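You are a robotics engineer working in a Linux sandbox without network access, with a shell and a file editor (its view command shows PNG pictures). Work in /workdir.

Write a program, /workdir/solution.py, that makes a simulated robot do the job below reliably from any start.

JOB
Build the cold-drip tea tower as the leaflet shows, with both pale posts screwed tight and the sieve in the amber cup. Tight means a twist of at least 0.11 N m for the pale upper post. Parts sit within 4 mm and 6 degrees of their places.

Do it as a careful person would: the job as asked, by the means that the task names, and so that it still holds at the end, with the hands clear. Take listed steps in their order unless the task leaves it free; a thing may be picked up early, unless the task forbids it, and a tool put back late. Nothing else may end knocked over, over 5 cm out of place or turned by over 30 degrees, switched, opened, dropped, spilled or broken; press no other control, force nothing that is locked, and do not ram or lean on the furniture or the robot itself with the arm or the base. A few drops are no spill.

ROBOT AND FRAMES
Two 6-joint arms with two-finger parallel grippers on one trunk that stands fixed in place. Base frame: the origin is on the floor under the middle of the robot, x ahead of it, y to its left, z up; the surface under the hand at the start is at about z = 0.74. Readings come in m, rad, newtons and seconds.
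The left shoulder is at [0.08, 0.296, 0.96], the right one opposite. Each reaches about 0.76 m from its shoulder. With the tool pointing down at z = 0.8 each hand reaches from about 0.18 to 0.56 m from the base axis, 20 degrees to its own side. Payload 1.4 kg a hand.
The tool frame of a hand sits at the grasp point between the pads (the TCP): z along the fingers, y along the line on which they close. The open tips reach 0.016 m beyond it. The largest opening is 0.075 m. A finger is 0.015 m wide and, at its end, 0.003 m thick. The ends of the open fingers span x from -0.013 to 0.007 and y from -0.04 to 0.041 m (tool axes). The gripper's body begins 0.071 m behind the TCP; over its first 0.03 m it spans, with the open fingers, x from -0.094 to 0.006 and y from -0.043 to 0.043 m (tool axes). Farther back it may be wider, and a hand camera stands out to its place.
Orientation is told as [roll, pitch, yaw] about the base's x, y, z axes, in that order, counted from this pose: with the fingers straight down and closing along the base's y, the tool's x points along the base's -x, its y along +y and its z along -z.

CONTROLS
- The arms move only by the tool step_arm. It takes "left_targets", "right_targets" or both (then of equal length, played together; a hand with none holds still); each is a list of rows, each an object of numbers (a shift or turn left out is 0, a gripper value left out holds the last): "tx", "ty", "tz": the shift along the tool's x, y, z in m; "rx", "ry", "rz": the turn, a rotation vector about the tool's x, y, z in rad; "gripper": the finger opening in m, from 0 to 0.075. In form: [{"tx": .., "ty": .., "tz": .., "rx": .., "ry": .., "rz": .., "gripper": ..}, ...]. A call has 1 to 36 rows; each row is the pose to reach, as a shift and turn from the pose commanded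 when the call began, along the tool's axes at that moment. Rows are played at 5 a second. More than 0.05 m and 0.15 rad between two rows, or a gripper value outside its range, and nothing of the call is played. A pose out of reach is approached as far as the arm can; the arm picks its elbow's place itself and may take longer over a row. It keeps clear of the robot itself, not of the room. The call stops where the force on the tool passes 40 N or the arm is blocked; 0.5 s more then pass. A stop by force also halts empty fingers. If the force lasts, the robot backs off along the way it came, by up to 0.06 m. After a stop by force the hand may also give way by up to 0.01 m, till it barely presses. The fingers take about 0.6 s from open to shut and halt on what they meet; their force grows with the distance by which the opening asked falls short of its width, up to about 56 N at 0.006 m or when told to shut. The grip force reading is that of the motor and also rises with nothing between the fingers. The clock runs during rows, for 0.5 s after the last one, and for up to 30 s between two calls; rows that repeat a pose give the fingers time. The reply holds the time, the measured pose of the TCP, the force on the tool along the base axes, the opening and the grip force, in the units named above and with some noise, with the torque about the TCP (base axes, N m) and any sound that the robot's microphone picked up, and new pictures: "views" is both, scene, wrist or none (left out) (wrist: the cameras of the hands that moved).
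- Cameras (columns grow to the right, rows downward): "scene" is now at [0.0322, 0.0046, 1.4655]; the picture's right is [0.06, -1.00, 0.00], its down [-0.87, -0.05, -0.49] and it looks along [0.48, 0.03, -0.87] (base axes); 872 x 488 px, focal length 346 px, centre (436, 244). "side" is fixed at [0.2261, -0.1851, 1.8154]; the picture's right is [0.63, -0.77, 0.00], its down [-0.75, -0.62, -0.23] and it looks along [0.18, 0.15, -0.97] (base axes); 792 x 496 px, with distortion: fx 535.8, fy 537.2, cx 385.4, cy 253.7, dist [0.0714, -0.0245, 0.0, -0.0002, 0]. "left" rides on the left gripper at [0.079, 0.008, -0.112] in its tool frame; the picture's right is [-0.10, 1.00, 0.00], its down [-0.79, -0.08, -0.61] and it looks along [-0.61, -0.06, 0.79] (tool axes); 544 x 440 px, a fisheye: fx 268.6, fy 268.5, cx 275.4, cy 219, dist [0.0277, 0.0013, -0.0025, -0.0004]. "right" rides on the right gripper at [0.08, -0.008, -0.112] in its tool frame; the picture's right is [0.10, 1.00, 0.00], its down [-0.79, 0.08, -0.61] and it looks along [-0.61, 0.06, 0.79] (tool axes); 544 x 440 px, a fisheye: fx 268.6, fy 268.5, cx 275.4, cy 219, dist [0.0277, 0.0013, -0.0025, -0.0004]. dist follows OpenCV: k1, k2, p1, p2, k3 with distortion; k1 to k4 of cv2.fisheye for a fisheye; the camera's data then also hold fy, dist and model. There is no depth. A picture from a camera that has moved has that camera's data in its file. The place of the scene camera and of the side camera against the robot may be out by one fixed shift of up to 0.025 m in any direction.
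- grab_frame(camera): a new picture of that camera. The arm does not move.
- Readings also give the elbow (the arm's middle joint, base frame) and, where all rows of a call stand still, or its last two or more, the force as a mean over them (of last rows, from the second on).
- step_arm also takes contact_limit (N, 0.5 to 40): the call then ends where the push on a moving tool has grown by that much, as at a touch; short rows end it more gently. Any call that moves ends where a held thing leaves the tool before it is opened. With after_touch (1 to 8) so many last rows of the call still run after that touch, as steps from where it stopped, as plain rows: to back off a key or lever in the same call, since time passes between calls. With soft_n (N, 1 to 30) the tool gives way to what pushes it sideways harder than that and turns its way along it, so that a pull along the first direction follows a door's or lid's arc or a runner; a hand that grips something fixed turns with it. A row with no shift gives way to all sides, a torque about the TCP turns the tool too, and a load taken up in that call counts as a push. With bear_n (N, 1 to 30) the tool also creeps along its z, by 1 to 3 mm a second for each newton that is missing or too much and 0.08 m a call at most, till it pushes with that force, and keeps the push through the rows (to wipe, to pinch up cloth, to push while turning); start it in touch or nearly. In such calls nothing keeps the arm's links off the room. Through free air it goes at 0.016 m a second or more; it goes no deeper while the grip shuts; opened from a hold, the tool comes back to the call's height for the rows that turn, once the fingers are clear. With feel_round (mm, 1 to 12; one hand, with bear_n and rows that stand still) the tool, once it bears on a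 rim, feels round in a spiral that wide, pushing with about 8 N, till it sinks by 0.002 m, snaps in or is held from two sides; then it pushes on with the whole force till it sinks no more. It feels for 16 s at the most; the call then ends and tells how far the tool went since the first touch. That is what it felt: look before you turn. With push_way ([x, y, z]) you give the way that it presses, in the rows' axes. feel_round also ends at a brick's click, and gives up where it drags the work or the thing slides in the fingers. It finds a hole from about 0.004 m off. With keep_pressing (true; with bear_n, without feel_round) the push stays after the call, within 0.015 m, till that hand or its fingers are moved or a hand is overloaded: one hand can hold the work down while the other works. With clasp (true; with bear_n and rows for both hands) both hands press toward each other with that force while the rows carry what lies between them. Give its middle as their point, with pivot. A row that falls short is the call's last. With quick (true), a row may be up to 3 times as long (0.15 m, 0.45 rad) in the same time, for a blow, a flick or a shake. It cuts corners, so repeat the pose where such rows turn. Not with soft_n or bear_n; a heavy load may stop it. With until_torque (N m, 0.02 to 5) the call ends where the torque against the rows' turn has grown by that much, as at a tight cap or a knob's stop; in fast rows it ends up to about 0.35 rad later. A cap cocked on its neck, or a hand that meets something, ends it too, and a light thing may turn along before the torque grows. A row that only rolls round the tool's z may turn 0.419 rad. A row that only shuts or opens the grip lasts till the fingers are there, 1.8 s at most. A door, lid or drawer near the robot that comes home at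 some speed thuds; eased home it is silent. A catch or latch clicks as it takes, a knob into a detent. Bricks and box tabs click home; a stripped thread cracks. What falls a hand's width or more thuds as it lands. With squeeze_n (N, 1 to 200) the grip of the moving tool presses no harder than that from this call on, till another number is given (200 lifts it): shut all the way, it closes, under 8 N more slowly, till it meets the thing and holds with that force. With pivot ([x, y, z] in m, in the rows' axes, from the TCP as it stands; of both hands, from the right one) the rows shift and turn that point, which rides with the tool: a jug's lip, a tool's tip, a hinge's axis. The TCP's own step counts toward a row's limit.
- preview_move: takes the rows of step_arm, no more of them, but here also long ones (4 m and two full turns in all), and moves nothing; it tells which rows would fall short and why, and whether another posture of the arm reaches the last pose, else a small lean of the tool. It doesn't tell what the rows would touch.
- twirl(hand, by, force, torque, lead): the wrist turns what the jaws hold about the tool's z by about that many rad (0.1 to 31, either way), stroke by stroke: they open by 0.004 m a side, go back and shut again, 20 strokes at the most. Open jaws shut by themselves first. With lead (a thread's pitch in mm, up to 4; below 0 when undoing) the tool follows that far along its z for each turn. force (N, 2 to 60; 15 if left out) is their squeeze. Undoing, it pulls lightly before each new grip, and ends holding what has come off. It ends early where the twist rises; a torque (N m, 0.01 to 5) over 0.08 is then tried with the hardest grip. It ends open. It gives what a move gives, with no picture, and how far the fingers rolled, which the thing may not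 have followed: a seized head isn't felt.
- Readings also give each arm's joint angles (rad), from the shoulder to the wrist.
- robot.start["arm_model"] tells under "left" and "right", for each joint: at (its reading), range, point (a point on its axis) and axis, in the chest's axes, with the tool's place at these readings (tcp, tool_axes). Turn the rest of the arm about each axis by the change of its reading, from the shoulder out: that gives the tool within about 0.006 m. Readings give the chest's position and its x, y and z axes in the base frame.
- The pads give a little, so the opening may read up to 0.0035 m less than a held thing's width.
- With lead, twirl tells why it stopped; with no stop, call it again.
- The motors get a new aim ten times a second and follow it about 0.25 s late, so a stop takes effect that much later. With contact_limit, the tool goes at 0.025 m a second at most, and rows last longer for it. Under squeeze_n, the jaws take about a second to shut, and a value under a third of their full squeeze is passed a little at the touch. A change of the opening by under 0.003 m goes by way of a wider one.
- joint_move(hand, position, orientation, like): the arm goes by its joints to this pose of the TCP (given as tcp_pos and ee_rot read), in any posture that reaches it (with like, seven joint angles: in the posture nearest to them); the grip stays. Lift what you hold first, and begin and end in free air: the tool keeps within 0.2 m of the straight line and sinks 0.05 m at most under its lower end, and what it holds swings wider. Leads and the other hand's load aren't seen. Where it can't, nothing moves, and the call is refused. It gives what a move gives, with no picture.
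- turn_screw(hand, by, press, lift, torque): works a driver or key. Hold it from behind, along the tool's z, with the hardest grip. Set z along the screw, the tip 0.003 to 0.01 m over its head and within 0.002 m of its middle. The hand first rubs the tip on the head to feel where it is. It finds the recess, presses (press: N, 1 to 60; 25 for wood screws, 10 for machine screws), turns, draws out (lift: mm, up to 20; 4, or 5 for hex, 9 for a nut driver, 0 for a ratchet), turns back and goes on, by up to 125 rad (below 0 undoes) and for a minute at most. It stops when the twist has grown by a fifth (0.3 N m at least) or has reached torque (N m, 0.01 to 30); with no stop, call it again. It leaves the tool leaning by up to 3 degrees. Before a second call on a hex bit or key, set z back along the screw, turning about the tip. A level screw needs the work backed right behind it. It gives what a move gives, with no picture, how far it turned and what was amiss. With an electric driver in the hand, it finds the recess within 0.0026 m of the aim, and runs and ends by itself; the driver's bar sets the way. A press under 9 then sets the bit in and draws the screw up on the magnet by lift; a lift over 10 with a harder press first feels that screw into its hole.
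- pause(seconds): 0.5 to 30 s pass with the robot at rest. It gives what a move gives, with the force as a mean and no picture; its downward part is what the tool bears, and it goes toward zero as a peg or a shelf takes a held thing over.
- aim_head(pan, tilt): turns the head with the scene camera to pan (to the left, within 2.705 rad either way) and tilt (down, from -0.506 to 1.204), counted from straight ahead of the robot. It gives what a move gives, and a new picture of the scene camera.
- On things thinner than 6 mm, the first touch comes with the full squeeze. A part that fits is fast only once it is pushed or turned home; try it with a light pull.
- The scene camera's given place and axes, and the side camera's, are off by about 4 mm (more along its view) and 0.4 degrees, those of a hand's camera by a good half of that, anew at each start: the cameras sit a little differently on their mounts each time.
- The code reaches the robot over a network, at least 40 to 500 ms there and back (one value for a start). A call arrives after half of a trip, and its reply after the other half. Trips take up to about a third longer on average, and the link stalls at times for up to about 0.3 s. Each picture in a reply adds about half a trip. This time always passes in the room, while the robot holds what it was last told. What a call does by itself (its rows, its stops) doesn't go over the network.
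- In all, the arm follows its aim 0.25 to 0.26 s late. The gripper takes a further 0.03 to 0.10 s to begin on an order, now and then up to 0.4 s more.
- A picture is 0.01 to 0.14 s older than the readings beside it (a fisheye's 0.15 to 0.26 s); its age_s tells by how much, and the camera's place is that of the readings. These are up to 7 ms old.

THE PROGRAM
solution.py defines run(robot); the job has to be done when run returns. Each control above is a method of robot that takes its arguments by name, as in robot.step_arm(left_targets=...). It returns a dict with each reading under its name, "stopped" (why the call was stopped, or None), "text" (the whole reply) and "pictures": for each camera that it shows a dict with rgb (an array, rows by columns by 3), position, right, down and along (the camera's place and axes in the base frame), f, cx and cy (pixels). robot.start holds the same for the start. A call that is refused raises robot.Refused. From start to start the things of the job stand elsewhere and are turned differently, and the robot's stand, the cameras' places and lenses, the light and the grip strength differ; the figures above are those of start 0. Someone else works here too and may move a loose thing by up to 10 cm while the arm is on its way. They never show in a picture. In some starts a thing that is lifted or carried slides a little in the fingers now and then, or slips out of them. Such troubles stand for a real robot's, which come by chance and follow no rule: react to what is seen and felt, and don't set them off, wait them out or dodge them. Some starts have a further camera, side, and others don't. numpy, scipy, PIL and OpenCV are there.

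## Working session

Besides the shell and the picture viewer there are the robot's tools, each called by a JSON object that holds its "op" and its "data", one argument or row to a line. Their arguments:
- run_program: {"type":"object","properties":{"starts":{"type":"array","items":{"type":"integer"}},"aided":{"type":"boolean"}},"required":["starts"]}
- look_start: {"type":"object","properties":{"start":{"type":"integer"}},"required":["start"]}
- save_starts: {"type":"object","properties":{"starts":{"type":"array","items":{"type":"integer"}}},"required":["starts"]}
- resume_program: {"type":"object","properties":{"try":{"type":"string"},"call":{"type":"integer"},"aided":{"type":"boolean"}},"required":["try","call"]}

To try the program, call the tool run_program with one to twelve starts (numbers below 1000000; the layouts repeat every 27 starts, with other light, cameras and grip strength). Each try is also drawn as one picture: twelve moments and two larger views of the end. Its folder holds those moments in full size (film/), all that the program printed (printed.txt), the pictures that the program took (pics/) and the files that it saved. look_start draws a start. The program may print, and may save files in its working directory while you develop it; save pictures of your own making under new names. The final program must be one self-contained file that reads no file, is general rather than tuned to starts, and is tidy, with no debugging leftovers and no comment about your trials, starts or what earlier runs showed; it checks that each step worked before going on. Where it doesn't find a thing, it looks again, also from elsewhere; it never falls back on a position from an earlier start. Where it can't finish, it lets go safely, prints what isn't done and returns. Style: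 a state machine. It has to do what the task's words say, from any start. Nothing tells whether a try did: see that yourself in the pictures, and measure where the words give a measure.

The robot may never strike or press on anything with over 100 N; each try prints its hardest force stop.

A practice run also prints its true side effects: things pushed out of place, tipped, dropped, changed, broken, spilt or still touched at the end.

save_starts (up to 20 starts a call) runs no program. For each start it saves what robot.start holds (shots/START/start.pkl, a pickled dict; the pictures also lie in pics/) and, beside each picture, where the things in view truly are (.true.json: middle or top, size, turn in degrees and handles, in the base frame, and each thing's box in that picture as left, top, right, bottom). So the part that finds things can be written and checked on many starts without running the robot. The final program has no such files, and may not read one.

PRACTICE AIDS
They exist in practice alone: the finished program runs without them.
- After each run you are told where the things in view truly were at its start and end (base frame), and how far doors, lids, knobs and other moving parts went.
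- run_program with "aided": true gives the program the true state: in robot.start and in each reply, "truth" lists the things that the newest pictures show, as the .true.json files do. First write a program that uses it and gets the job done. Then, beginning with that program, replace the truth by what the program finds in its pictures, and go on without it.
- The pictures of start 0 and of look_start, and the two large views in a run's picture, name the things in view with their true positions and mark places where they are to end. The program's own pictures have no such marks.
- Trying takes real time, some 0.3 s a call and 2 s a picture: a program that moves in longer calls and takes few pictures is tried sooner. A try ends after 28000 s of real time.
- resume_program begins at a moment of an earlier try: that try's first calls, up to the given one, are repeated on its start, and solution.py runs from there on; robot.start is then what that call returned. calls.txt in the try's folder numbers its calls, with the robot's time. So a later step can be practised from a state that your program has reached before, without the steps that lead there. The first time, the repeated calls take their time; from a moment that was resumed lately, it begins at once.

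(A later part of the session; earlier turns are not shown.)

{"op": "run_program", "data": {
  "starts": [27,28,34,35,37,40,41,42,45,47,50,53],
  "aided": true
}}

```text
start 27: the program ran to its end; ended at 1619 s after 758 calls; force stops 0; side effects: none; picture: runs/021_start27/film.png
truly, at the start (base frame, m): tower plinth middle [0.559, 0.061, 0.755], turned 113.0 degrees; dark lower post middle [0.531, 0.427, 0.811], turned -90.0 degrees; dark lower post middle [0.531, 0.367, 0.811], turned -90.0 degrees; wooden yoke middle [0.29, 0.253, 0.746], turned -103.0 degrees; wooden yoke middle [0.701, 0.307, 0.746], turned 91.0 degrees; glass beaker middle [0.595, -0.122, 0.769], turned 115.0 degrees; amber brewing cup middle [0.321, -0.096, 0.77], turned -152.0 degrees; steel sieve middle [0.617, -0.26, 0.765], turned 74.0 degrees; blue water flask middle [0.432, -0.284, 0.776], turned 86.0 degrees; wooden flask lid middle [0.351, 0.104, 0.754], turned -153.0 degrees; pale upper post middle [0.531, 0.297, 0.795], turned 90.0 degrees; pale upper post middle [0.531, 0.237, 0.795], turned 90.0 degrees; post board middle [0.466, 0.332, 0.753], turned -90.0 degrees; glassware board middle [0.466, -0.208, 0.75], turned -90.0 degrees
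truly, at the end (base frame, m): tower plinth middle [0.559, 0.061, 0.755], turned 113.0 degrees; dark lower post middle [0.534, 0.118, 0.81], turned -158.0 degrees; dark lower post middle [0.583, 0.005, 0.81], turned -158.0 degrees; wooden yoke middle [0.559, 0.061, 0.852], turned -66.0 degrees; wooden yoke middle [0.558, 0.061, 0.942], turned 113.0 degrees; glass beaker middle [0.557, 0.06, 0.795], turned 123.0 degrees; amber brewing cup middle [0.558, 0.061, 0.866], turned 10.0 degrees; steel sieve middle [0.558, 0.06, 0.887], turned 71.0 degrees; blue water flask middle [0.558, 0.061, 0.961], turned -50.0 degrees; wooden flask lid middle [0.558, 0.062, 1.005], turned -106.0 degrees; pale upper post middle [0.534, 0.118, 0.905], turned 51.0 degrees; pale upper post middle [0.583, 0.005, 0.905], turned 8.0 degrees; post board middle [0.466, 0.332, 0.753], turned -90.0 degrees; glassware board middle [0.466, -0.208, 0.75], turned -90.0 degrees
done: beaker
done: first dark post
trouble: not where it was: plinth, plinth
done: second dark post
done: lower yoke
done: first pale post
done: second pale post
done: amber cup
done: sieve
done: upper yoke
done: blue flask
done: lid

start 28: the program ran to its end; ended at 1372 s after 852 calls; force stops 0; side effects: none; picture: runs/021_start28/film.png
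truly, at the start (base frame, m): tower plinth middle [0.556, 0.113, 0.755], turned 23.0 degrees; dark lower post middle [0.515, 0.492, 0.811], turned -103.0 degrees; dark lower post middle [0.501, 0.434, 0.811], turned -103.0 degrees; wooden yoke middle [0.324, 0.177, 0.746], turned 88.0 degrees; wooden yoke middle [0.431, 0.421, 0.754], turned 78.0 degrees; glass beaker middle [0.33, 0.045, 0.769], turned 70.0 degrees; amber brewing cup middle [0.64, -0.079, 0.77], turned -12.0 degrees; steel sieve middle [0.444, -0.245, 0.773], turned 74.0 degrees; blue water flask middle [0.522, -0.327, 0.776], turned -167.0 degrees; wooden flask lid middle [0.335, -0.125, 0.754], turned 73.0 degrees; pale upper post middle [0.485, 0.366, 0.795], turned 77.0 degrees; pale upper post middle [0.472, 0.307, 0.795], turned 77.0 degrees; glassware board middle [0.466, -0.158, 0.75], turned -90.0 degrees; post board middle [0.43, 0.414, 0.753], turned -103.0 degrees
truly, at the end (base frame, m): tower plinth middle [0.556, 0.113, 0.755], turned 23.0 degrees; dark lower post middle [0.499, 0.089, 0.81], turned -158.0 degrees; dark lower post middle [0.613, 0.138, 0.81], turned -158.0 degrees; wooden yoke middle [0.555, 0.113, 0.942], turned -157.0 degrees; wooden yoke middle [0.556, 0.113, 0.852], turned 23.0 degrees; glass beaker middle [0.555, 0.114, 0.795], turned 135.0 degrees; amber brewing cup middle [0.555, 0.113, 0.866], turned -44.0 degrees; steel sieve middle [0.554, 0.113, 0.887], turned 38.0 degrees; blue water flask middle [0.555, 0.112, 0.961], turned -163.0 degrees; wooden flask lid middle [0.555, 0.113, 1.005], turned 114.0 degrees; pale upper post middle [0.613, 0.138, 0.905], turned 54.0 degrees; pale upper post middle [0.499, 0.089, 0.905], turned 97.0 degrees; post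 board middle [0.43, 0.414, 0.753], turned -103.0 degrees; glassware board middle [0.466, -0.158, 0.75], turned -90.0 degrees
trouble: not where it was: yoke, blue flask, amber cup
done: beaker
trouble: the dark post has slid in the fingers
trouble: the dark post does not go in
done: first dark post
done: second dark post
done: lower yoke
done: first pale post
done: second pale post
trouble: not where it was: lid
done: amber cup
done: sieve
done: upper yoke
done: blue flask
done: lid

start 34: the program ran to its end; ended at 1322 s after 806 calls; force stops 0; side effects: none; picture: runs/021_start34/film.png
truly, at the start (base frame, m): tower plinth middle [0.278, 0.173, 0.755], turned 85.0 degrees; dark lower post middle [0.425, 0.527, 0.811], turned -100.0 degrees; dark lower post middle [0.415, 0.468, 0.811], turned -100.0 degrees; wooden yoke middle [0.593, 0.459, 0.746], turned -85.0 degrees; wooden yoke middle [0.351, 0.479, 0.754], turned -100.0 degrees; glass beaker middle [0.497, 0.13, 0.769], turned 69.0 degrees; amber brewing cup middle [0.246, -0.034, 0.77], turned -159.0 degrees; steel sieve middle [0.347, 0.005, 0.773], turned 67.0 degrees; blue water flask middle [0.454, -0.313, 0.768], turned -4.0 degrees; wooden flask lid middle [0.223, -0.209, 0.754], turned -165.0 degrees; pale upper post middle [0.402, 0.399, 0.795], turned 80.0 degrees; pale upper post middle [0.392, 0.34, 0.795], turned 80.0 degrees; glassware board middle [0.372, -0.103, 0.75], turned -92.0 degrees; post board middle [0.344, 0.445, 0.753], turned -100.0 degrees; tower leaflet middle [0.676, 0.003, 0.873], turned -86.0 degrees
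truly, at the end (base frame, m): tower plinth middle [0.278, 0.173, 0.755], turned 85.0 degrees; dark lower post middle [0.272, 0.111, 0.81], turned 173.0 degrees; dark lower post middle [0.283, 0.235, 0.81], turned -97.0 degrees; wooden yoke middle [0.277, 0.172, 0.942], turned -95.0 degrees; wooden yoke middle [0.278, 0.173, 0.852], turned -95.0 degrees; glass beaker middle [0.278, 0.172, 0.795], turned 32.0 degrees; amber brewing cup middle [0.278, 0.173, 0.866], turned -162.0 degrees; steel sieve middle [0.278, 0.173, 0.887], turned 177.0 degrees; blue water flask middle [0.276, 0.172, 0.961], turned -160.0 degrees; wooden flask lid middle [0.277, 0.173, 1.005], turned -71.0 degrees; pale upper post middle [0.272, 0.111, 0.905], turned -51.0 degrees; pale upper post middle [0.283, 0.235, 0.905], turned 57.0 degrees; post board middle [0.344, 0.445, 0.753], turned -100.0 degrees
trouble: not where it was: beaker
trouble: not where it was: beaker
trouble: not where it was: sieve
trouble: not where it was: pale post
trouble: not where it was: plinth
done: beaker
trouble: not where it was: pale post
done: first dark post
trouble: not where it was: yoke, pale post, pale post
trouble: not where it was: pale post
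done: second dark post
done: lower yoke
done: first pale post
done: second pale post
done: amber cup
done: sieve
done: upper yoke
done: blue flask
done: lid

start 35: the program ran to its end; ended at 1731 s after 1029 calls; force stops 0; side effects: none; picture: runs/021_start35/film.png
truly, at the start (base frame, m): tower plinth middle [0.549, 0.006, 0.755], turned 98.0 degrees; dark lower post middle [0.511, 0.362, 0.811], turned -89.0 degrees; dark lower post middle [0.513, 0.302, 0.811], turned -89.0 degrees; wooden yoke middle [0.387, 0.229, 0.754], turned -89.0 degrees; wooden yoke middle [0.448, 0.301, 0.754], turned -89.0 degrees; glass beaker middle [0.329, -0.134, 0.769], turned -13.0 degrees; amber brewing cup middle [0.44, -0.303, 0.778], turned -82.0 degrees; steel sieve middle [0.589, -0.326, 0.765], turned -82.0 degrees; blue water flask middle [0.44, -0.389, 0.787], turned -26.0 degrees; wooden flask lid middle [0.356, 0.027, 0.754], turned 8.0 degrees; pale upper post middle [0.514, 0.232, 0.795], turned 91.0 degrees; pale upper post middle [0.516, 0.172, 0.795], turned 91.0 degrees; glassware board middle [0.466, -0.258, 0.75], turned -90.0 degrees; post board middle [0.448, 0.266, 0.753], turned -89.0 degrees
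truly, at the end (base frame, m): tower plinth middle [0.549, 0.006, 0.755], turned 98.0 degrees; dark lower post middle [0.558, -0.056, 0.81], turned -82.0 degrees; dark lower post middle [0.54, 0.067, 0.81], turned -83.0 degrees; wooden yoke middle [0.549, 0.005, 0.942], turned -82.0 degrees; wooden yoke middle [0.549, 0.005, 0.852], turned -82.0 degrees; glass beaker middle [0.547, 0.006, 0.795], turned 15.0 degrees; amber brewing cup middle [0.548, 0.005, 0.866], turned -38.0 degrees; steel sieve middle [0.548, 0.004, 0.887], turned -40.0 degrees; blue water flask middle [0.549, 0.005, 0.961], turned -20.0 degrees; wooden flask lid middle [0.549, 0.004, 1.005], turned -27.0 degrees; pale upper post middle [0.54, 0.067, 0.905], turned 50.0 degrees; pale upper post middle [0.558, -0.056, 0.905], turned 57.0 degrees; post board middle [0.448, 0.266, 0.753], turned -89.0 degrees; glassware board middle [0.466, -0.258, 0.75], turned -90.0 degrees
done: beaker
trouble: not where it was: yoke, yoke
done: first dark post
done: second dark post
done: lower yoke
trouble: the pale post does not go in
trouble: the pale post does not go in
trouble: the pale post does not go in
trouble: not where it was: amber cup
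done: first pale post
trouble: the pale post does not go in
done: second pale post
trouble: not where it was: blue flask
trouble: not where it was: blue flask
done: amber cup
done: sieve
done: upper yoke
done: blue flask
done: lid

start 37: the program ran to its end; ended at 1372 s after 733 calls; force stops 0; side effects: none; picture: runs/021_start37/film.png
truly, at the start (base frame, m): tower plinth middle [0.554, -0.019, 0.755], turned 107.0 degrees; dark lower post middle [0.529, 0.334, 0.811], turned -94.0 degrees; dark lower post middle [0.524, 0.274, 0.811], turned -94.0 degrees; wooden yoke middle [0.375, -0.078, 0.746], turned 174.0 degrees; wooden yoke middle [0.412, 0.215, 0.754], turned 95.0 degrees; glass beaker middle [0.626, -0.318, 0.769], turned -119.0 degrees; amber brewing cup middle [0.39, -0.394, 0.778], turned -93.0 degrees; steel sieve middle [0.404, -0.326, 0.773], turned 7.0 degrees; blue water flask middle [0.575, -0.144, 0.771], turned -26.0 degrees; wooden flask lid middle [0.325, -0.229, 0.754], turned 32.0 degrees; pale upper post middle [0.519, 0.204, 0.795], turned 86.0 degrees; pale upper post middle [0.514, 0.144, 0.795], turned 86.0 degrees; glassware board middle [0.466, -0.308, 0.75], turned -90.0 degrees; post board middle [0.456, 0.244, 0.753], turned -94.0 degrees
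truly, at the end (base frame, m): tower plinth middle [0.554, -0.019, 0.755], turned 107.0 degrees; dark lower post middle [0.572, -0.078, 0.81], turned -75.0 degrees; dark lower post middle [0.536, 0.04, 0.81], turned -75.0 degrees; wooden yoke middle [0.554, -0.019, 0.942], turned -73.0 degrees; wooden yoke middle [0.554, -0.02, 0.852], turned 107.0 degrees; glass beaker middle [0.552, -0.019, 0.795], turned -74.0 degrees; amber brewing cup middle [0.553, -0.02, 0.866], turned -110.0 degrees; steel sieve middle [0.553, -0.021, 0.887], turned -30.0 degrees; blue water flask middle [0.553, -0.019, 0.961], turned -112.0 degrees; wooden flask lid middle [0.553, -0.019, 1.005], turned -15.0 degrees; pale upper post middle [0.536, 0.04, 0.905], turned 44.0 degrees; pale upper post middle [0.572, -0.078, 0.905], turned 48.0 degrees; glassware board middle [0.466, -0.308, 0.75], turned -90.0 degrees; post board middle [0.456, 0.244, 0.753], turned -94.0 degrees
done: beaker
done: first dark post
done: second dark post
trouble: not where it was: pale post
done: lower yoke
trouble: the pale post does not go in
done: first pale post
done: second pale post
done: amber cup
trouble: not where it was: lid
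done: sieve
done: upper yoke
done: blue flask
done: lid

start 40: the program ran to its end; ended at 1348 s after 764 calls; force stops 0; side effects: none; picture: runs/021_start40/film.png
truly, at the start (base frame, m): tower plinth middle [0.493, 0.188, 0.755], turned -13.0 degrees; dark lower post middle [0.481, 0.527, 0.811], turned -90.0 degrees; dark lower post middle [0.481, 0.467, 0.811], turned -90.0 degrees; wooden yoke middle [0.354, 0.397, 0.754], turned -90.0 degrees; wooden yoke middle [0.535, 0.683, 0.746], turned -179.0 degrees; glass beaker middle [0.47, -0.088, 0.777], turned 84.0 degrees; amber brewing cup middle [0.341, 0.084, 0.77], turned -150.0 degrees; steel sieve middle [0.276, 0.227, 0.765], turned 10.0 degrees; blue water flask middle [0.277, -0.027, 0.776], turned -66.0 degrees; wooden flask lid middle [0.348, -0.2, 0.762], turned -20.0 degrees; pale upper post middle [0.481, 0.397, 0.795], turned 90.0 degrees; pale upper post middle [0.481, 0.337, 0.795], turned 90.0 degrees; glassware board middle [0.408, -0.113, 0.75], turned -86.0 degrees; post board middle [0.416, 0.432, 0.753], turned -90.0 degrees
truly, at the end (base frame, m): tower plinth middle [0.493, 0.188, 0.755], turned -14.0 degrees; dark lower post middle [0.553, 0.173, 0.81], turned -105.0 degrees; dark lower post middle [0.433, 0.202, 0.81], turned 165.0 degrees; wooden yoke middle [0.493, 0.188, 0.852], turned 167.0 degrees; wooden yoke middle [0.492, 0.188, 0.942], turned 167.0 degrees; glass beaker middle [0.491, 0.187, 0.795], turned 113.0 degrees; amber brewing cup middle [0.493, 0.189, 0.866], turned -118.0 degrees; steel sieve middle [0.494, 0.189, 0.887], turned 94.0 degrees; blue water flask middle [0.492, 0.189, 0.961], turned 8.0 degrees; wooden flask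 lid middle [0.491, 0.189, 1.005], turned 21.0 degrees; pale upper post middle [0.553, 0.173, 0.905], turned -14.0 degrees; pale upper post middle [0.433, 0.202, 0.905], turned 64.0 degrees; post board middle [0.416, 0.432, 0.753], turned -90.0 degrees
trouble: not where it was: beaker
trouble: not where it was: beaker
trouble: not where it was: lid
trouble: not where it was: lid
trouble: not where it was: beaker
trouble: not where it was: lid
done: beaker
done: first dark post
trouble: not where it was: amber cup
done: second dark post
done: lower yoke
done: first pale post
done: second pale post
done: amber cup
done: sieve
done: upper yoke
done: blue flask
done: lid

start 41: the program ran to its end; ended at 1257 s after 657 calls; force stops 0; side effects: none; picture: runs/021_start41/film.png
truly, at the start (base frame, m): tower plinth middle [0.347, 0.115, 0.755], turned 2.0 degrees; dark lower post middle [0.466, 0.449, 0.811], turned -100.0 degrees; dark lower post middle [0.455, 0.39, 0.811], turned -100.0 degrees; wooden yoke middle [0.657, 0.198, 0.746], turned -104.0 degrees; wooden yoke middle [0.391, 0.401, 0.754], turned -100.0 degrees; glass beaker middle [0.287, -0.02, 0.769], turned 41.0 degrees; amber brewing cup middle [0.568, 0.022, 0.77], turned 44.0 degrees; steel sieve middle [0.485, -0.371, 0.765], turned -151.0 degrees; blue water flask middle [0.401, -0.42, 0.769], turned 1.0 degrees; wooden flask lid middle [0.542, -0.116, 0.756], turned 102.0 degrees; pale upper post middle [0.443, 0.321, 0.795], turned 80.0 degrees; pale upper post middle [0.433, 0.262, 0.795], turned 80.0 degrees; post board middle [0.385, 0.367, 0.753], turned -100.0 degrees; glassware board middle [0.416, -0.208, 0.75], turned -90.0 degrees
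truly, at the end (base frame, m): tower plinth middle [0.347, 0.115, 0.755], turned 2.0 degrees; dark lower post middle [0.285, 0.113, 0.81], turned 179.0 degrees; dark lower post middle [0.409, 0.117, 0.81], turned -180.0 degrees; wooden yoke middle [0.347, 0.115, 0.942], turned -178.0 degrees; wooden yoke middle [0.347, 0.115, 0.852], turned -178.0 degrees; glass beaker middle [0.348, 0.116, 0.795], turned 31.0 degrees; amber brewing cup middle [0.347, 0.114, 0.866], turned 18.0 degrees; steel sieve middle [0.347, 0.113, 0.887], turned -28.0 degrees; blue water flask middle [0.346, 0.114, 0.961], turned 167.0 degrees; wooden flask lid middle [0.346, 0.114, 1.005], turned 147.0 degrees; pale upper post middle [0.409, 0.117, 0.905], turned 48.0 degrees; pale upper post middle [0.285, 0.113, 0.905], turned 88.0 degrees; post board middle [0.385, 0.367, 0.753], turned -100.0 degrees; glassware board middle [0.416, -0.208, 0.75], turned -90.0 degrees
trouble: not where it was: beaker
done: beaker
trouble: not where it was: yoke
done: first dark post
done: second dark post
done: lower yoke
done: first pale post
done: second pale post
done: amber cup
done: sieve
trouble: not where it was: yoke
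trouble: not where it was: lid
done: upper yoke
done: blue flask
done: lid

start 42: the program ran to its end; ended at 1362 s after 735 calls; force stops 0; side effects: none; picture: runs/021_start42/film.png
truly, at the start (base frame, m): tower plinth middle [0.427, -0.036, 0.755], turned -67.0 degrees; dark lower post middle [0.431, 0.327, 0.811], turned -90.0 degrees; dark lower post middle [0.431, 0.267, 0.811], turned -90.0 degrees; wooden yoke middle [0.191, 0.177, 0.746], turned 108.0 degrees; wooden yoke middle [0.366, 0.267, 0.754], turned -90.0 degrees; glass beaker middle [0.262, -0.369, 0.777], turned -77.0 degrees; amber brewing cup middle [0.514, -0.232, 0.77], turned -125.0 degrees; steel sieve middle [0.523, -0.45, 0.765], turned 68.0 degrees; blue water flask middle [0.205, -0.115, 0.768], turned 86.0 degrees; wooden flask lid middle [0.367, -0.469, 0.756], turned -88.0 degrees; pale upper post middle [0.431, 0.197, 0.795], turned 90.0 degrees; pale upper post middle [0.431, 0.137, 0.795], turned 90.0 degrees; glassware board middle [0.308, -0.313, 0.75], turned -81.0 degrees; post board middle [0.366, 0.232, 0.753], turned -90.0 degrees; tower leaflet middle [0.687, -0.212, 0.873], turned -86.0 degrees
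truly, at the end (base frame, m): tower plinth middle [0.427, -0.036, 0.755], turned -67.0 degrees; dark lower post middle [0.403, 0.021, 0.81], turned -69.0 degrees; dark lower post middle [0.451, -0.093, 0.81], turned -158.0 degrees; wooden yoke middle [0.426, -0.036, 0.942], turned -67.0 degrees; wooden yoke middle [0.426, -0.036, 0.852], turned -67.0 degrees; glass beaker middle [0.428, -0.037, 0.795], turned -63.0 degrees; amber brewing cup middle [0.426, -0.036, 0.866], turned -45.0 degrees; steel sieve middle [0.426, -0.035, 0.887], turned 109.0 degrees; blue water flask middle [0.427, -0.037, 0.961], turned -9.0 degrees; wooden flask lid middle [0.426, -0.037, 1.005], turned -71.0 degrees; pale upper post middle [0.451, -0.093, 0.905], turned -9.0 degrees; pale upper post middle [0.403, 0.021, 0.905], turned -12.0 degrees; glassware board middle [0.308, -0.313, 0.75], turned -81.0 degrees; post board middle [0.366, 0.232, 0.753], turned -90.0 degrees
done: beaker
trouble: not where it was: pale post
done: first dark post
trouble: not where it was: amber cup
done: second dark post
done: lower yoke
done: first pale post
trouble: the second pale post is not to be found
done: second pale post
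done: amber cup
done: sieve
trouble: a move was cut short (left hand out of reach, approached as far as the arm can)
trouble: the hand met something on its way to the yoke
done: upper yoke
done: blue flask
done: lid

start 45: the program did not end by itself; ended at 888 s after 441 calls; force stops 0; side effects: none; picture: runs/021_start45/film.png
truly, at the start (base frame, m): tower plinth middle [0.388, -0.063, 0.755], turned 168.0 degrees; dark lower post middle [0.531, 0.327, 0.811], turned -90.0 degrees; dark lower post middle [0.531, 0.267, 0.811], turned -90.0 degrees; wooden yoke middle [0.328, 0.262, 0.746], turned 102.0 degrees; wooden yoke middle [0.463, 0.191, 0.754], turned 93.0 degrees; glass beaker middle [0.595, -0.454, 0.769], turned -174.0 degrees; amber brewing cup middle [0.675, 0.098, 0.77], turned 113.0 degrees; steel sieve middle [0.558, -0.071, 0.765], turned -21.0 degrees; blue water flask middle [0.463, -0.337, 0.784], turned 108.0 degrees; wooden flask lid middle [0.638, -0.303, 0.754], turned -44.0 degrees; pale upper post middle [0.531, 0.197, 0.795], turned 90.0 degrees; pale upper post middle [0.531, 0.137, 0.795], turned 90.0 degrees; glassware board middle [0.414, -0.315, 0.75], turned -77.0 degrees; post board middle [0.466, 0.232, 0.753], turned -90.0 degrees
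truly, at the end (base frame, m): tower plinth middle [0.388, -0.063, 0.755], turned 168.0 degrees; dark lower post middle [0.328, -0.05, 0.81], turned 166.0 degrees; dark lower post middle [0.449, -0.076, 0.81], turned -102.0 degrees; wooden yoke middle [0.388, -0.062, 0.852], turned -12.0 degrees; wooden yoke middle [0.463, 0.191, 0.754], turned 93.0 degrees; glass beaker middle [0.387, -0.065, 0.795], turned -108.0 degrees; amber brewing cup middle [0.675, 0.098, 0.77], turned 113.0 degrees; steel sieve middle [0.558, -0.071, 0.765], turned -21.0 degrees; blue water flask middle [0.463, -0.337, 0.784], turned 108.0 degrees; wooden flask lid middle [0.638, -0.303, 0.754], turned -44.0 degrees; pale upper post middle [0.328, -0.05, 0.905], turned 16.0 degrees; pale upper post middle [0.449, -0.076, 0.91], turned 49.0 degrees; glassware board middle [0.414, -0.315, 0.75], turned -77.0 degrees; post board middle [0.466, 0.232, 0.753], turned -90.0 degrees; tower leaflet middle [0.815, -0.211, 0.873], turned -95.0 degrees
trouble: not where it was: yoke
trouble: not where it was: blue flask
trouble: not where it was: lid
done: beaker
trouble: not where it was: yoke
trouble: not where it was: amber cup
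done: first dark post
done: second dark post
trouble: not where it was: yoke
trouble: no grasp brings the lower yoke to its place
done: lower yoke
done: first pale post

start 47: the program ran to its end; ended at 1465 s after 755 calls; force stops 0; side effects: none; picture: runs/021_start47/film.png
truly, at the start (base frame, m): tower plinth middle [0.578, 0.009, 0.755], turned 79.0 degrees; dark lower post middle [0.56, 0.369, 0.811], turned -86.0 degrees; dark lower post middle [0.564, 0.309, 0.811], turned -86.0 degrees; wooden yoke middle [0.441, 0.336, 0.756], turned -165.0 degrees; wooden yoke middle [0.503, 0.455, 0.746], turned 0.0 degrees; glass beaker middle [0.383, 0.022, 0.769], turned -158.0 degrees; amber brewing cup middle [0.468, -0.269, 0.778], turned 101.0 degrees; steel sieve middle [0.657, -0.198, 0.765], turned 55.0 degrees; blue water flask middle [0.55, -0.165, 0.784], turned 101.0 degrees; wooden flask lid middle [0.453, -0.347, 0.762], turned -174.0 degrees; pale upper post middle [0.569, 0.239, 0.795], turned 94.0 degrees; pale upper post middle [0.573, 0.179, 0.795], turned 94.0 degrees; glassware board middle [0.501, -0.249, 0.75], turned -96.0 degrees; post board middle [0.501, 0.27, 0.753], turned -86.0 degrees
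truly, at the end (base frame, m): tower plinth middle [0.578, 0.009, 0.755], turned 79.0 degrees; dark lower post middle [0.589, 0.07, 0.81], turned -103.0 degrees; dark lower post middle [0.566, -0.052, 0.81], turned -102.0 degrees; wooden yoke middle [0.578, 0.008, 0.852], turned 79.0 degrees; wooden yoke middle [0.577, 0.009, 0.942], turned -101.0 degrees; glass beaker middle [0.572, 0.007, 0.798], turned -104.0 degrees; amber brewing cup middle [0.577, 0.009, 0.866], turned 121.0 degrees; steel sieve middle [0.577, 0.01, 0.887], turned 32.0 degrees; blue water flask middle [0.576, 0.008, 0.961], turned 111.0 degrees; wooden flask lid middle [0.576, 0.008, 1.005], turned 162.0 degrees; pale upper post middle [0.589, 0.07, 0.905], turned 45.0 degrees; pale upper post middle [0.566, -0.052, 0.905], turned -9.0 degrees; post board middle [0.501, 0.27, 0.753], turned -86.0 degrees; glassware board middle [0.501, -0.249, 0.75], turned -96.0 degrees
trouble: not where it was: blue flask, sieve, sieve, plinth, plinth
trouble: not where it was: blue flask, sieve
trouble: not where it was: blue flask
done: beaker
trouble: not where it was: blue flask, sieve
trouble: not where it was: blue flask
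done: first dark post
done: second dark post
trouble: not where it was: lid
done: lower yoke
trouble: not where it was: pale post
done: first pale post
done: second pale post
trouble: not where it was: lid
done: amber cup
done: sieve
done: upper yoke
done: blue flask
done: lid

start 50: the program ran to its end; ended at 920 s after 522 calls; force stops 0; side effects: none; picture: runs/021_start50/film.png
truly, at the start (base frame, m): tower plinth middle [0.431, 0.021, 0.755], turned -49.0 degrees; dark lower post middle [0.556, 0.376, 0.811], turned -100.0 degrees; dark lower post middle [0.546, 0.317, 0.811], turned -100.0 degrees; wooden yoke middle [0.409, 0.27, 0.754], turned -100.0 degrees; wooden yoke middle [0.482, 0.328, 0.754], turned -100.0 degrees; glass beaker middle [0.55, -0.438, 0.769], turned 14.0 degrees; amber brewing cup middle [0.707, 0.02, 0.77], turned -37.0 degrees; steel sieve middle [0.35, -0.154, 0.765], turned 131.0 degrees; blue water flask middle [0.661, -0.24, 0.776], turned 71.0 degrees; wooden flask lid middle [0.447, -0.33, 0.762], turned -163.0 degrees; pale upper post middle [0.534, 0.248, 0.795], turned 80.0 degrees; pale upper post middle [0.524, 0.189, 0.795], turned 80.0 degrees; glassware board middle [0.516, -0.258, 0.75], turned -90.0 degrees; post board middle [0.476, 0.294, 0.753], turned -100.0 degrees
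truly, at the end (base frame, m): tower plinth middle [0.431, 0.021, 0.755], turned -49.0 degrees; dark lower post middle [0.39, 0.068, 0.81], turned 128.0 degrees; dark lower post middle [0.472, -0.026, 0.81], turned -141.0 degrees; wooden yoke middle [0.409, 0.27, 0.754], turned -100.0 degrees; wooden yoke middle [0.431, 0.02, 0.852], turned -49.0 degrees; glass beaker middle [0.43, 0.02, 0.795], turned 62.0 degrees; amber brewing cup middle [0.707, 0.02, 0.77], turned -37.0 degrees; steel sieve middle [0.35, -0.154, 0.765], turned 131.0 degrees; blue water flask middle [0.661, -0.24, 0.776], turned 71.0 degrees; wooden flask lid middle [0.447, -0.33, 0.762], turned -163.0 degrees; pale upper post middle [0.39, 0.068, 0.905], turned 39.0 degrees; pale upper post middle [0.472, -0.026, 0.905], turned 43.0 degrees; post board middle [0.476, 0.294, 0.753], turned -100.0 degrees; glassware board middle [0.516, -0.258, 0.75], turned -90.0 degrees
trouble: not where it was: sieve, lid
done: beaker
done: first dark post
done: second dark post
trouble: not where it was: yoke
done: lower yoke
done: first pale post
done: second pale post
trouble: no grasp brings the amber cup to its place
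trouble: no grasp brings the amber cup to its place
trouble: no grasp brings the amber cup to its place
trouble: no grasp brings the amber cup to its place
trouble: no grasp brings the amber cup to its place
trouble: no grasp brings the amber cup to its place
trouble: no grasp brings the amber cup to its place
trouble: no grasp brings the amber cup to its place
trouble: no grasp brings the amber cup to its place
trouble: no grasp brings the amber cup to its place
trouble: no grasp brings the amber cup to its place
trouble: no grasp brings the amber cup to its place
trouble: no grasp brings the amber cup to its place
not done: amber cup, sieve, upper yoke, blue flask, lid (no grasp brings the amber cup to its place)
trouble: no grasp brings the amber cup to its place

start 53: the program ran to its end; ended at 1189 s after 632 calls; force stops 1, the hardest at 40 N; side effects: none; picture: runs/021_start53/film.png
truly, at the start (base frame, m): tower plinth middle [0.258, 0.052, 0.755], turned -180.0 degrees; dark lower post middle [0.411, 0.401, 0.811], turned -90.0 degrees; dark lower post middle [0.411, 0.341, 0.811], turned -90.0 degrees; wooden yoke middle [0.283, 0.271, 0.754], turned -90.0 degrees; wooden yoke middle [0.454, 0.103, 0.746], turned 175.0 degrees; glass beaker middle [0.201, -0.055, 0.769], turned -74.0 degrees; amber brewing cup middle [0.539, -0.023, 0.77], turned -89.0 degrees; steel sieve middle [0.506, -0.119, 0.765], turned -108.0 degrees; blue water flask middle [0.395, -0.445, 0.776], turned 155.0 degrees; wooden flask lid middle [0.301, -0.086, 0.754], turned -44.0 degrees; pale upper post middle [0.41, 0.271, 0.795], turned 90.0 degrees; pale upper post middle [0.41, 0.211, 0.795], turned 90.0 degrees; post board middle [0.345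, 0.306, 0.753], turned -90.0 degrees; glassware board middle [0.342, -0.281, 0.75], turned -90.0 degrees
truly, at the end (base frame, m): tower plinth middle [0.258, 0.052, 0.755], turned -180.0 degrees; dark lower post middle [0.32, 0.052, 0.81], turned 178.0 degrees; dark lower post middle [0.196, 0.052, 0.81], turned -2.0 degrees; wooden yoke middle [0.258, 0.051, 0.942], turned 0.0 degrees; wooden yoke middle [0.258, 0.052, 0.852], turned -180.0 degrees; glass beaker middle [0.26, 0.052, 0.795], turned -46.0 degrees; amber brewing cup middle [0.258, 0.052, 0.866], turned -104.0 degrees; steel sieve middle [0.258, 0.051, 0.887], turned -35.0 degrees; blue water flask middle [0.258, 0.051, 0.961], turned -174.0 degrees; wooden flask lid middle [0.258, 0.051, 1.005], turned -88.0 degrees; pale upper post middle [0.196, 0.052, 0.905], turned 73.0 degrees; pale upper post middle [0.32, 0.052, 0.905], turned 71.0 degrees; post board middle [0.347, 0.306, 0.753], turned -90.0 degrees; glassware board middle [0.342, -0.281, 0.75], turned -90.0 degrees
done: beaker
done: first dark post
done: second dark post
done: lower yoke
done: first pale post
done: second pale post
done: amber cup
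done: sieve
trouble: the yoke does not come up
done: upper yoke
done: blue flask
trouble: the lid does not show
trouble: the lid does not show
trouble: the lid does not show
trouble: the lid does not show
done: lid
```

```bash
cd /workdir; cp -r mod mod_run021; for k in 27 28 34 35 37 40 41 42 45 47 50 53; do echo "== $k $(tail -1 runs/021_start$k/log.txt | cut -c1-100)"; grep -E "TRUTH|KEY" runs/021_start$k/log.txt | cut -c1-140 | head -8; done; dmesg 2>/dev/null | tail -3
```

```text
== 27 c758 p214 t1618 END cpu 144 rss 450
c172 p56 t344 TRUTH dark lower post [0.583 0.005 0.810] -> [0.534 0.118 0.810] tilt 0 yaw -156
c172 p56 t344 TRUTH dark lower post [0.534 0.118 0.810] -> [0.583 0.005 0.810] tilt 0 yaw -158
c173 p56 t346 TRUTH dark lower post [0.583 0.005 0.810] -> [0.534 0.118 0.810] tilt 0 yaw -156
c173 p56 t346 TRUTH dark lower post [0.534 0.118 0.810] -> [0.583 0.005 0.810] tilt 0 yaw -158
c174 p56 t348 TRUTH dark lower post [0.583 0.005 0.810] -> [0.534 0.118 0.810] tilt 0 yaw -156
c174 p56 t348 TRUTH dark lower post [0.534 0.118 0.810] -> [0.583 0.005 0.810] tilt 0 yaw -158
c175 p56 t348 TRUTH dark lower post [0.583 0.005 0.810] -> [0.534 0.118 0.810] tilt 0 yaw -156
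c175 p56 t348 TRUTH dark lower post [0.534 0.118 0.810] -> [0.583 0.005 0.810] tilt 0 yaw -158
== 28 c852 p260 t1372 END cpu 187 rss 493
c225 p81 t321 TRUTH dark lower post [0.614 0.137 0.815] -> [0.613 0.137 0.810] tilt 0 yaw -157
c270 p95 t381 TRUTH dark lower post [0.613 0.137 0.810] -> [0.499 0.089 0.810] tilt 0 yaw -158
c270 p95 t381 TRUTH dark lower post [0.499 0.089 0.810] -> [0.613 0.137 0.810] tilt 0 yaw -157
c271 p95 t383 TRUTH dark lower post [0.613 0.137 0.810] -> [0.499 0.089 0.810] tilt 0 yaw -158
c271 p95 t383 TRUTH dark lower post [0.499 0.089 0.810] -> [0.613 0.137 0.810] tilt 0 yaw -157
c272 p95 t384 TRUTH dark lower post [0.613 0.137 0.810] -> [0.499 0.089 0.810] tilt 0 yaw -158
c272 p95 t384 TRUTH dark lower post [0.499 0.089 0.810] -> [0.613 0.137 0.810] tilt 0 yaw -157
c273 p95 t384 TRUTH dark lower post [0.613 0.137 0.810] -> [0.499 0.089 0.810] tilt 0 yaw -158
== 34 c806 p260 t1322 END cpu 252 rss 618
c67 p31 t139 TRUTH glass beaker [0.497 0.130 0.769] -> [0.500 0.128 0.769] tilt 0 yaw 69
c218 p75 t327 TRUTH glass beaker [0.279 0.172 0.798] -> [0.278 0.172 0.795] tilt 0 yaw 32
c334 p121 t504 TRUTH dark lower post [0.283 0.235 0.810] -> [0.272 0.111 0.810] tilt 0 yaw 176
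c334 p121 t504 TRUTH dark lower post [0.272 0.111 0.810] -> [0.283 0.235 0.810] tilt 0 yaw -95
c335 p121 t506 TRUTH dark lower post [0.283 0.235 0.810] -> [0.272 0.111 0.810] tilt 0 yaw 176
c335 p121 t506 TRUTH dark lower post [0.272 0.111 0.810] -> [0.283 0.235 0.810] tilt 0 yaw -95
c336 p121 t507 TRUTH dark lower post [0.283 0.235 0.810] -> [0.272 0.111 0.810] tilt 0 yaw 176
c336 p121 t507 TRUTH dark lower post [0.272 0.111 0.810] -> [0.283 0.235 0.810] tilt 0 yaw -95
== 35 c1029 p310 t1730 END cpu 200 rss 390
c107 p36 t196 TRUTH dark lower post [0.558 -0.055 0.813] -> [0.558 -0.056 0.810] tilt 0 yaw -82
c151 p50 t260 TRUTH dark lower post [0.540 0.067 0.812] -> [0.558 -0.056 0.810] tilt 0 yaw -82
c151 p50 t260 TRUTH dark lower post [0.558 -0.056 0.810] -> [0.540 0.067 0.810] tilt 0 yaw -83
c152 p50 t263 TRUTH dark lower post [0.540 0.067 0.810] -> [0.558 -0.056 0.810] tilt 0 yaw -82
c152 p50 t263 TRUTH dark lower post [0.558 -0.056 0.810] -> [0.540 0.067 0.810] tilt 0 yaw -83
c153 p50 t264 TRUTH dark lower post [0.540 0.067 0.810] -> [0.558 -0.056 0.810] tilt 0 yaw -82
c153 p50 t264 TRUTH dark lower post [0.558 -0.056 0.810] -> [0.540 0.067 0.810] tilt 0 yaw -83
c154 p50 t264 TRUTH dark lower post [0.540 0.067 0.810] -> [0.558 -0.056 0.810] tilt 0 yaw -82
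== 37 c733 p216 t1372 END cpu 170 rss 440
c137 p46 t255 TRUTH dark lower post [0.536 0.040 0.811] -> [0.572 -0.078 0.810] tilt 0 yaw -75
c137 p46 t255 TRUTH dark lower post [0.572 -0.078 0.810] -> [0.536 0.040 0.810] tilt 0 yaw -73
c138 p46 t257 TRUTH dark lower post [0.536 0.040 0.810] -> [0.572 -0.078 0.810] tilt 0 yaw -75
c138 p46 t257 TRUTH dark lower post [0.572 -0.078 0.810] -> [0.536 0.040 0.810] tilt 0 yaw -73
c139 p46 t259 TRUTH dark lower post [0.536 0.040 0.810] -> [0.572 -0.078 0.810] tilt 0 yaw -75
c139 p46 t259 TRUTH dark lower post [0.572 -0.078 0.810] -> [0.536 0.040 0.810] tilt 0 yaw -73
c140 p46 t259 TRUTH dark lower post [0.536 0.040 0.810] -> [0.572 -0.078 0.810] tilt 0 yaw -75
c140 p46 t259 TRUTH dark lower post [0.572 -0.078 0.810] -> [0.536 0.040 0.810] tilt 0 yaw -73
== 40 c764 p232 t1348 END cpu 178 rss 593
c239 p97 t374 TRUTH dark lower post [0.433 0.202 0.810] -> [0.553 0.173 0.810] tilt 0 yaw -105
c239 p97 t374 TRUTH dark lower post [0.553 0.173 0.810] -> [0.433 0.202 0.810] tilt 0 yaw 168
c240 p97 t376 TRUTH dark lower post [0.433 0.202 0.810] -> [0.553 0.173 0.810] tilt 0 yaw -105
c240 p97 t376 TRUTH dark lower post [0.553 0.173 0.810] -> [0.433 0.202 0.810] tilt 0 yaw 168
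c241 p97 t377 TRUTH dark lower post [0.433 0.202 0.810] -> [0.553 0.173 0.810] tilt 0 yaw -105
c241 p97 t377 TRUTH dark lower post [0.553 0.173 0.810] -> [0.433 0.202 0.810] tilt 0 yaw 168
c242 p97 t377 TRUTH dark lower post [0.433 0.202 0.810] -> [0.553 0.173 0.810] tilt 0 yaw -105
c242 p97 t377 TRUTH dark lower post [0.553 0.173 0.810] -> [0.433 0.202 0.810] tilt 0 yaw 168
== 41 c657 p204 t1257 END cpu 178 rss 501
c45 p20 t113 TRUTH glass beaker [0.287 -0.020 0.769] -> [0.290 -0.021 0.769] tilt 0 yaw 40
c156 p57 t283 TRUTH dark lower post [0.409 0.117 0.810] -> [0.285 0.113 0.810] tilt 0 yaw -178
c156 p57 t283 TRUTH dark lower post [0.285 0.113 0.810] -> [0.409 0.117 0.810] tilt 0 yaw -178
c157 p57 t285 TRUTH dark lower post [0.409 0.117 0.810] -> [0.285 0.113 0.810] tilt 0 yaw -178
c157 p57 t285 TRUTH dark lower post [0.285 0.113 0.810] -> [0.409 0.117 0.810] tilt 0 yaw -178
c158 p57 t286 TRUTH dark lower post [0.409 0.117 0.810] -> [0.285 0.113 0.810] tilt 0 yaw -178
c158 p57 t286 TRUTH dark lower post [0.285 0.113 0.810] -> [0.409 0.117 0.810] tilt 0 yaw -178
c159 p57 t286 TRUTH dark lower post [0.409 0.117 0.810] -> [0.285 0.113 0.810] tilt 0 yaw -178
== 42 c735 p225 t1362 END cpu 201 rss 492
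c192 p74 t354 TRUTH dark lower post [0.451 -0.093 0.810] -> [0.403 0.021 0.810] tilt 0 yaw -69
c192 p74 t354 TRUTH dark lower post [0.403 0.021 0.810] -> [0.451 -0.093 0.810] tilt 0 yaw -157
c193 p74 t356 TRUTH dark lower post [0.451 -0.093 0.810] -> [0.403 0.021 0.810] tilt 0 yaw -69
c193 p74 t356 TRUTH dark lower post [0.403 0.021 0.810] -> [0.451 -0.093 0.810] tilt 0 yaw -157
c194 p74 t358 TRUTH dark lower post [0.451 -0.093 0.810] -> [0.403 0.021 0.810] tilt 0 yaw -69
c194 p74 t358 TRUTH dark lower post [0.403 0.021 0.810] -> [0.451 -0.093 0.810] tilt 0 yaw -157
c195 p74 t358 TRUTH dark lower post [0.451 -0.093 0.810] -> [0.403 0.021 0.810] tilt 0 yaw -69
c195 p74 t358 TRUTH dark lower post [0.403 0.021 0.810] -> [0.451 -0.093 0.810] tilt 0 yaw -157
== 45 c440 p152 t886 post (0.805 0.839) [0.7 0.1 113.9 mm 0.0 0.0 -30.2 deg]
c217 p87 t430 TRUTH dark lower post [0.449 -0.076 0.812] -> [0.328 -0.050 0.810] tilt 0 yaw 169
c217 p87 t430 TRUTH dark lower post [0.328 -0.050 0.810] -> [0.449 -0.076 0.810] tilt 0 yaw -102
c218 p87 t433 TRUTH dark lower post [0.449 -0.076 0.810] -> [0.328 -0.050 0.810] tilt 0 yaw 169
c218 p87 t433 TRUTH dark lower post [0.328 -0.050 0.810] -> [0.449 -0.076 0.810] tilt 0 yaw -102
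c219 p87 t434 TRUTH dark lower post [0.449 -0.076 0.810] -> [0.328 -0.050 0.810] tilt 0 yaw 169
c219 p87 t434 TRUTH dark lower post [0.328 -0.050 0.810] -> [0.449 -0.076 0.810] tilt 0 yaw -102
c220 p87 t434 TRUTH dark lower post [0.449 -0.076 0.810] -> [0.328 -0.050 0.810] tilt 0 yaw 169
c220 p87 t434 TRUTH dark lower post [0.328 -0.050 0.810] -> [0.449 -0.076 0.810] tilt 0 yaw -102
== 47 c755 p234 t1464 END cpu 213 rss 600
c70 p27 t168 TRUTH glass beaker [0.567 0.006 0.801] -> [0.571 0.007 0.798] tilt 7 yaw -104
c176 p64 t343 TRUTH dark lower post [0.565 -0.052 0.810] -> [0.589 0.070 0.810] tilt 0 yaw -101
c176 p64 t343 TRUTH dark lower post [0.589 0.070 0.810] -> [0.565 -0.052 0.810] tilt 0 yaw -101
c177 p64 t346 TRUTH dark lower post [0.565 -0.052 0.810] -> [0.589 0.070 0.810] tilt 0 yaw -101
c177 p64 t346 TRUTH dark lower post [0.589 0.070 0.810] -> [0.565 -0.052 0.810] tilt 0 yaw -101
c178 p64 t347 TRUTH dark lower post [0.565 -0.052 0.810] -> [0.589 0.070 0.810] tilt 0 yaw -101
c178 p64 t347 TRUTH dark lower post [0.589 0.070 0.810] -> [0.565 -0.052 0.810] tilt 0 yaw -101
c179 p64 t347 TRUTH dark lower post [0.565 -0.052 0.810] -> [0.589 0.070 0.810] tilt 0 yaw -101
== 50 c522 p173 t920 END cpu 186 rss 614
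c148 p53 t230 TRUTH dark lower post [0.472 -0.026 0.810] -> [0.390 0.068 0.810] tilt 0 yaw 131
c148 p53 t230 TRUTH dark lower post [0.390 0.068 0.810] -> [0.472 -0.026 0.810] tilt 0 yaw -140
c149 p53 t232 TRUTH dark lower post [0.472 -0.026 0.810] -> [0.390 0.068 0.810] tilt 0 yaw 131
c149 p53 t232 TRUTH dark lower post [0.390 0.068 0.810] -> [0.472 -0.026 0.810] tilt 0 yaw -140
c150 p53 t233 TRUTH dark lower post [0.472 -0.026 0.810] -> [0.390 0.068 0.810] tilt 0 yaw 131
c150 p53 t233 TRUTH dark lower post [0.390 0.068 0.810] -> [0.472 -0.026 0.810] tilt 0 yaw -140
c151 p53 t233 TRUTH dark lower post [0.472 -0.026 0.810] -> [0.390 0.068 0.810] tilt 0 yaw 131
c151 p53 t233 TRUTH dark lower post [0.390 0.068 0.810] -> [0.472 -0.026 0.810] tilt 0 yaw -140
== 53 c632 p199 t1189 END cpu 191 rss 493
c131 p45 t238 TRUTH dark lower post [0.196 0.052 0.810] -> [0.320 0.052 0.810] tilt 0 yaw 179
c131 p45 t238 TRUTH dark lower post [0.320 0.052 0.810] -> [0.196 0.052 0.810] tilt 0 yaw -1
c132 p45 t240 TRUTH dark lower post [0.196 0.052 0.810] -> [0.320 0.052 0.810] tilt 0 yaw 179
c132 p45 t240 TRUTH dark lower post [0.320 0.052 0.810] -> [0.196 0.052 0.810] tilt 0 yaw -1
c133 p45 t241 TRUTH dark lower post [0.196 0.052 0.810] -> [0.320 0.052 0.810] tilt 0 yaw 179
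c133 p45 t241 TRUTH dark lower post [0.320 0.052 0.810] -> [0.196 0.052 0.810] tilt 0 yaw -1
c134 p45 t241 TRUTH dark lower post [0.196 0.052 0.810] -> [0.320 0.052 0.810] tilt 0 yaw 179
c134 p45 t241 TRUTH dark lower post [0.320 0.052 0.810] -> [0.196 0.052 0.810] tilt 0 yaw -1
```

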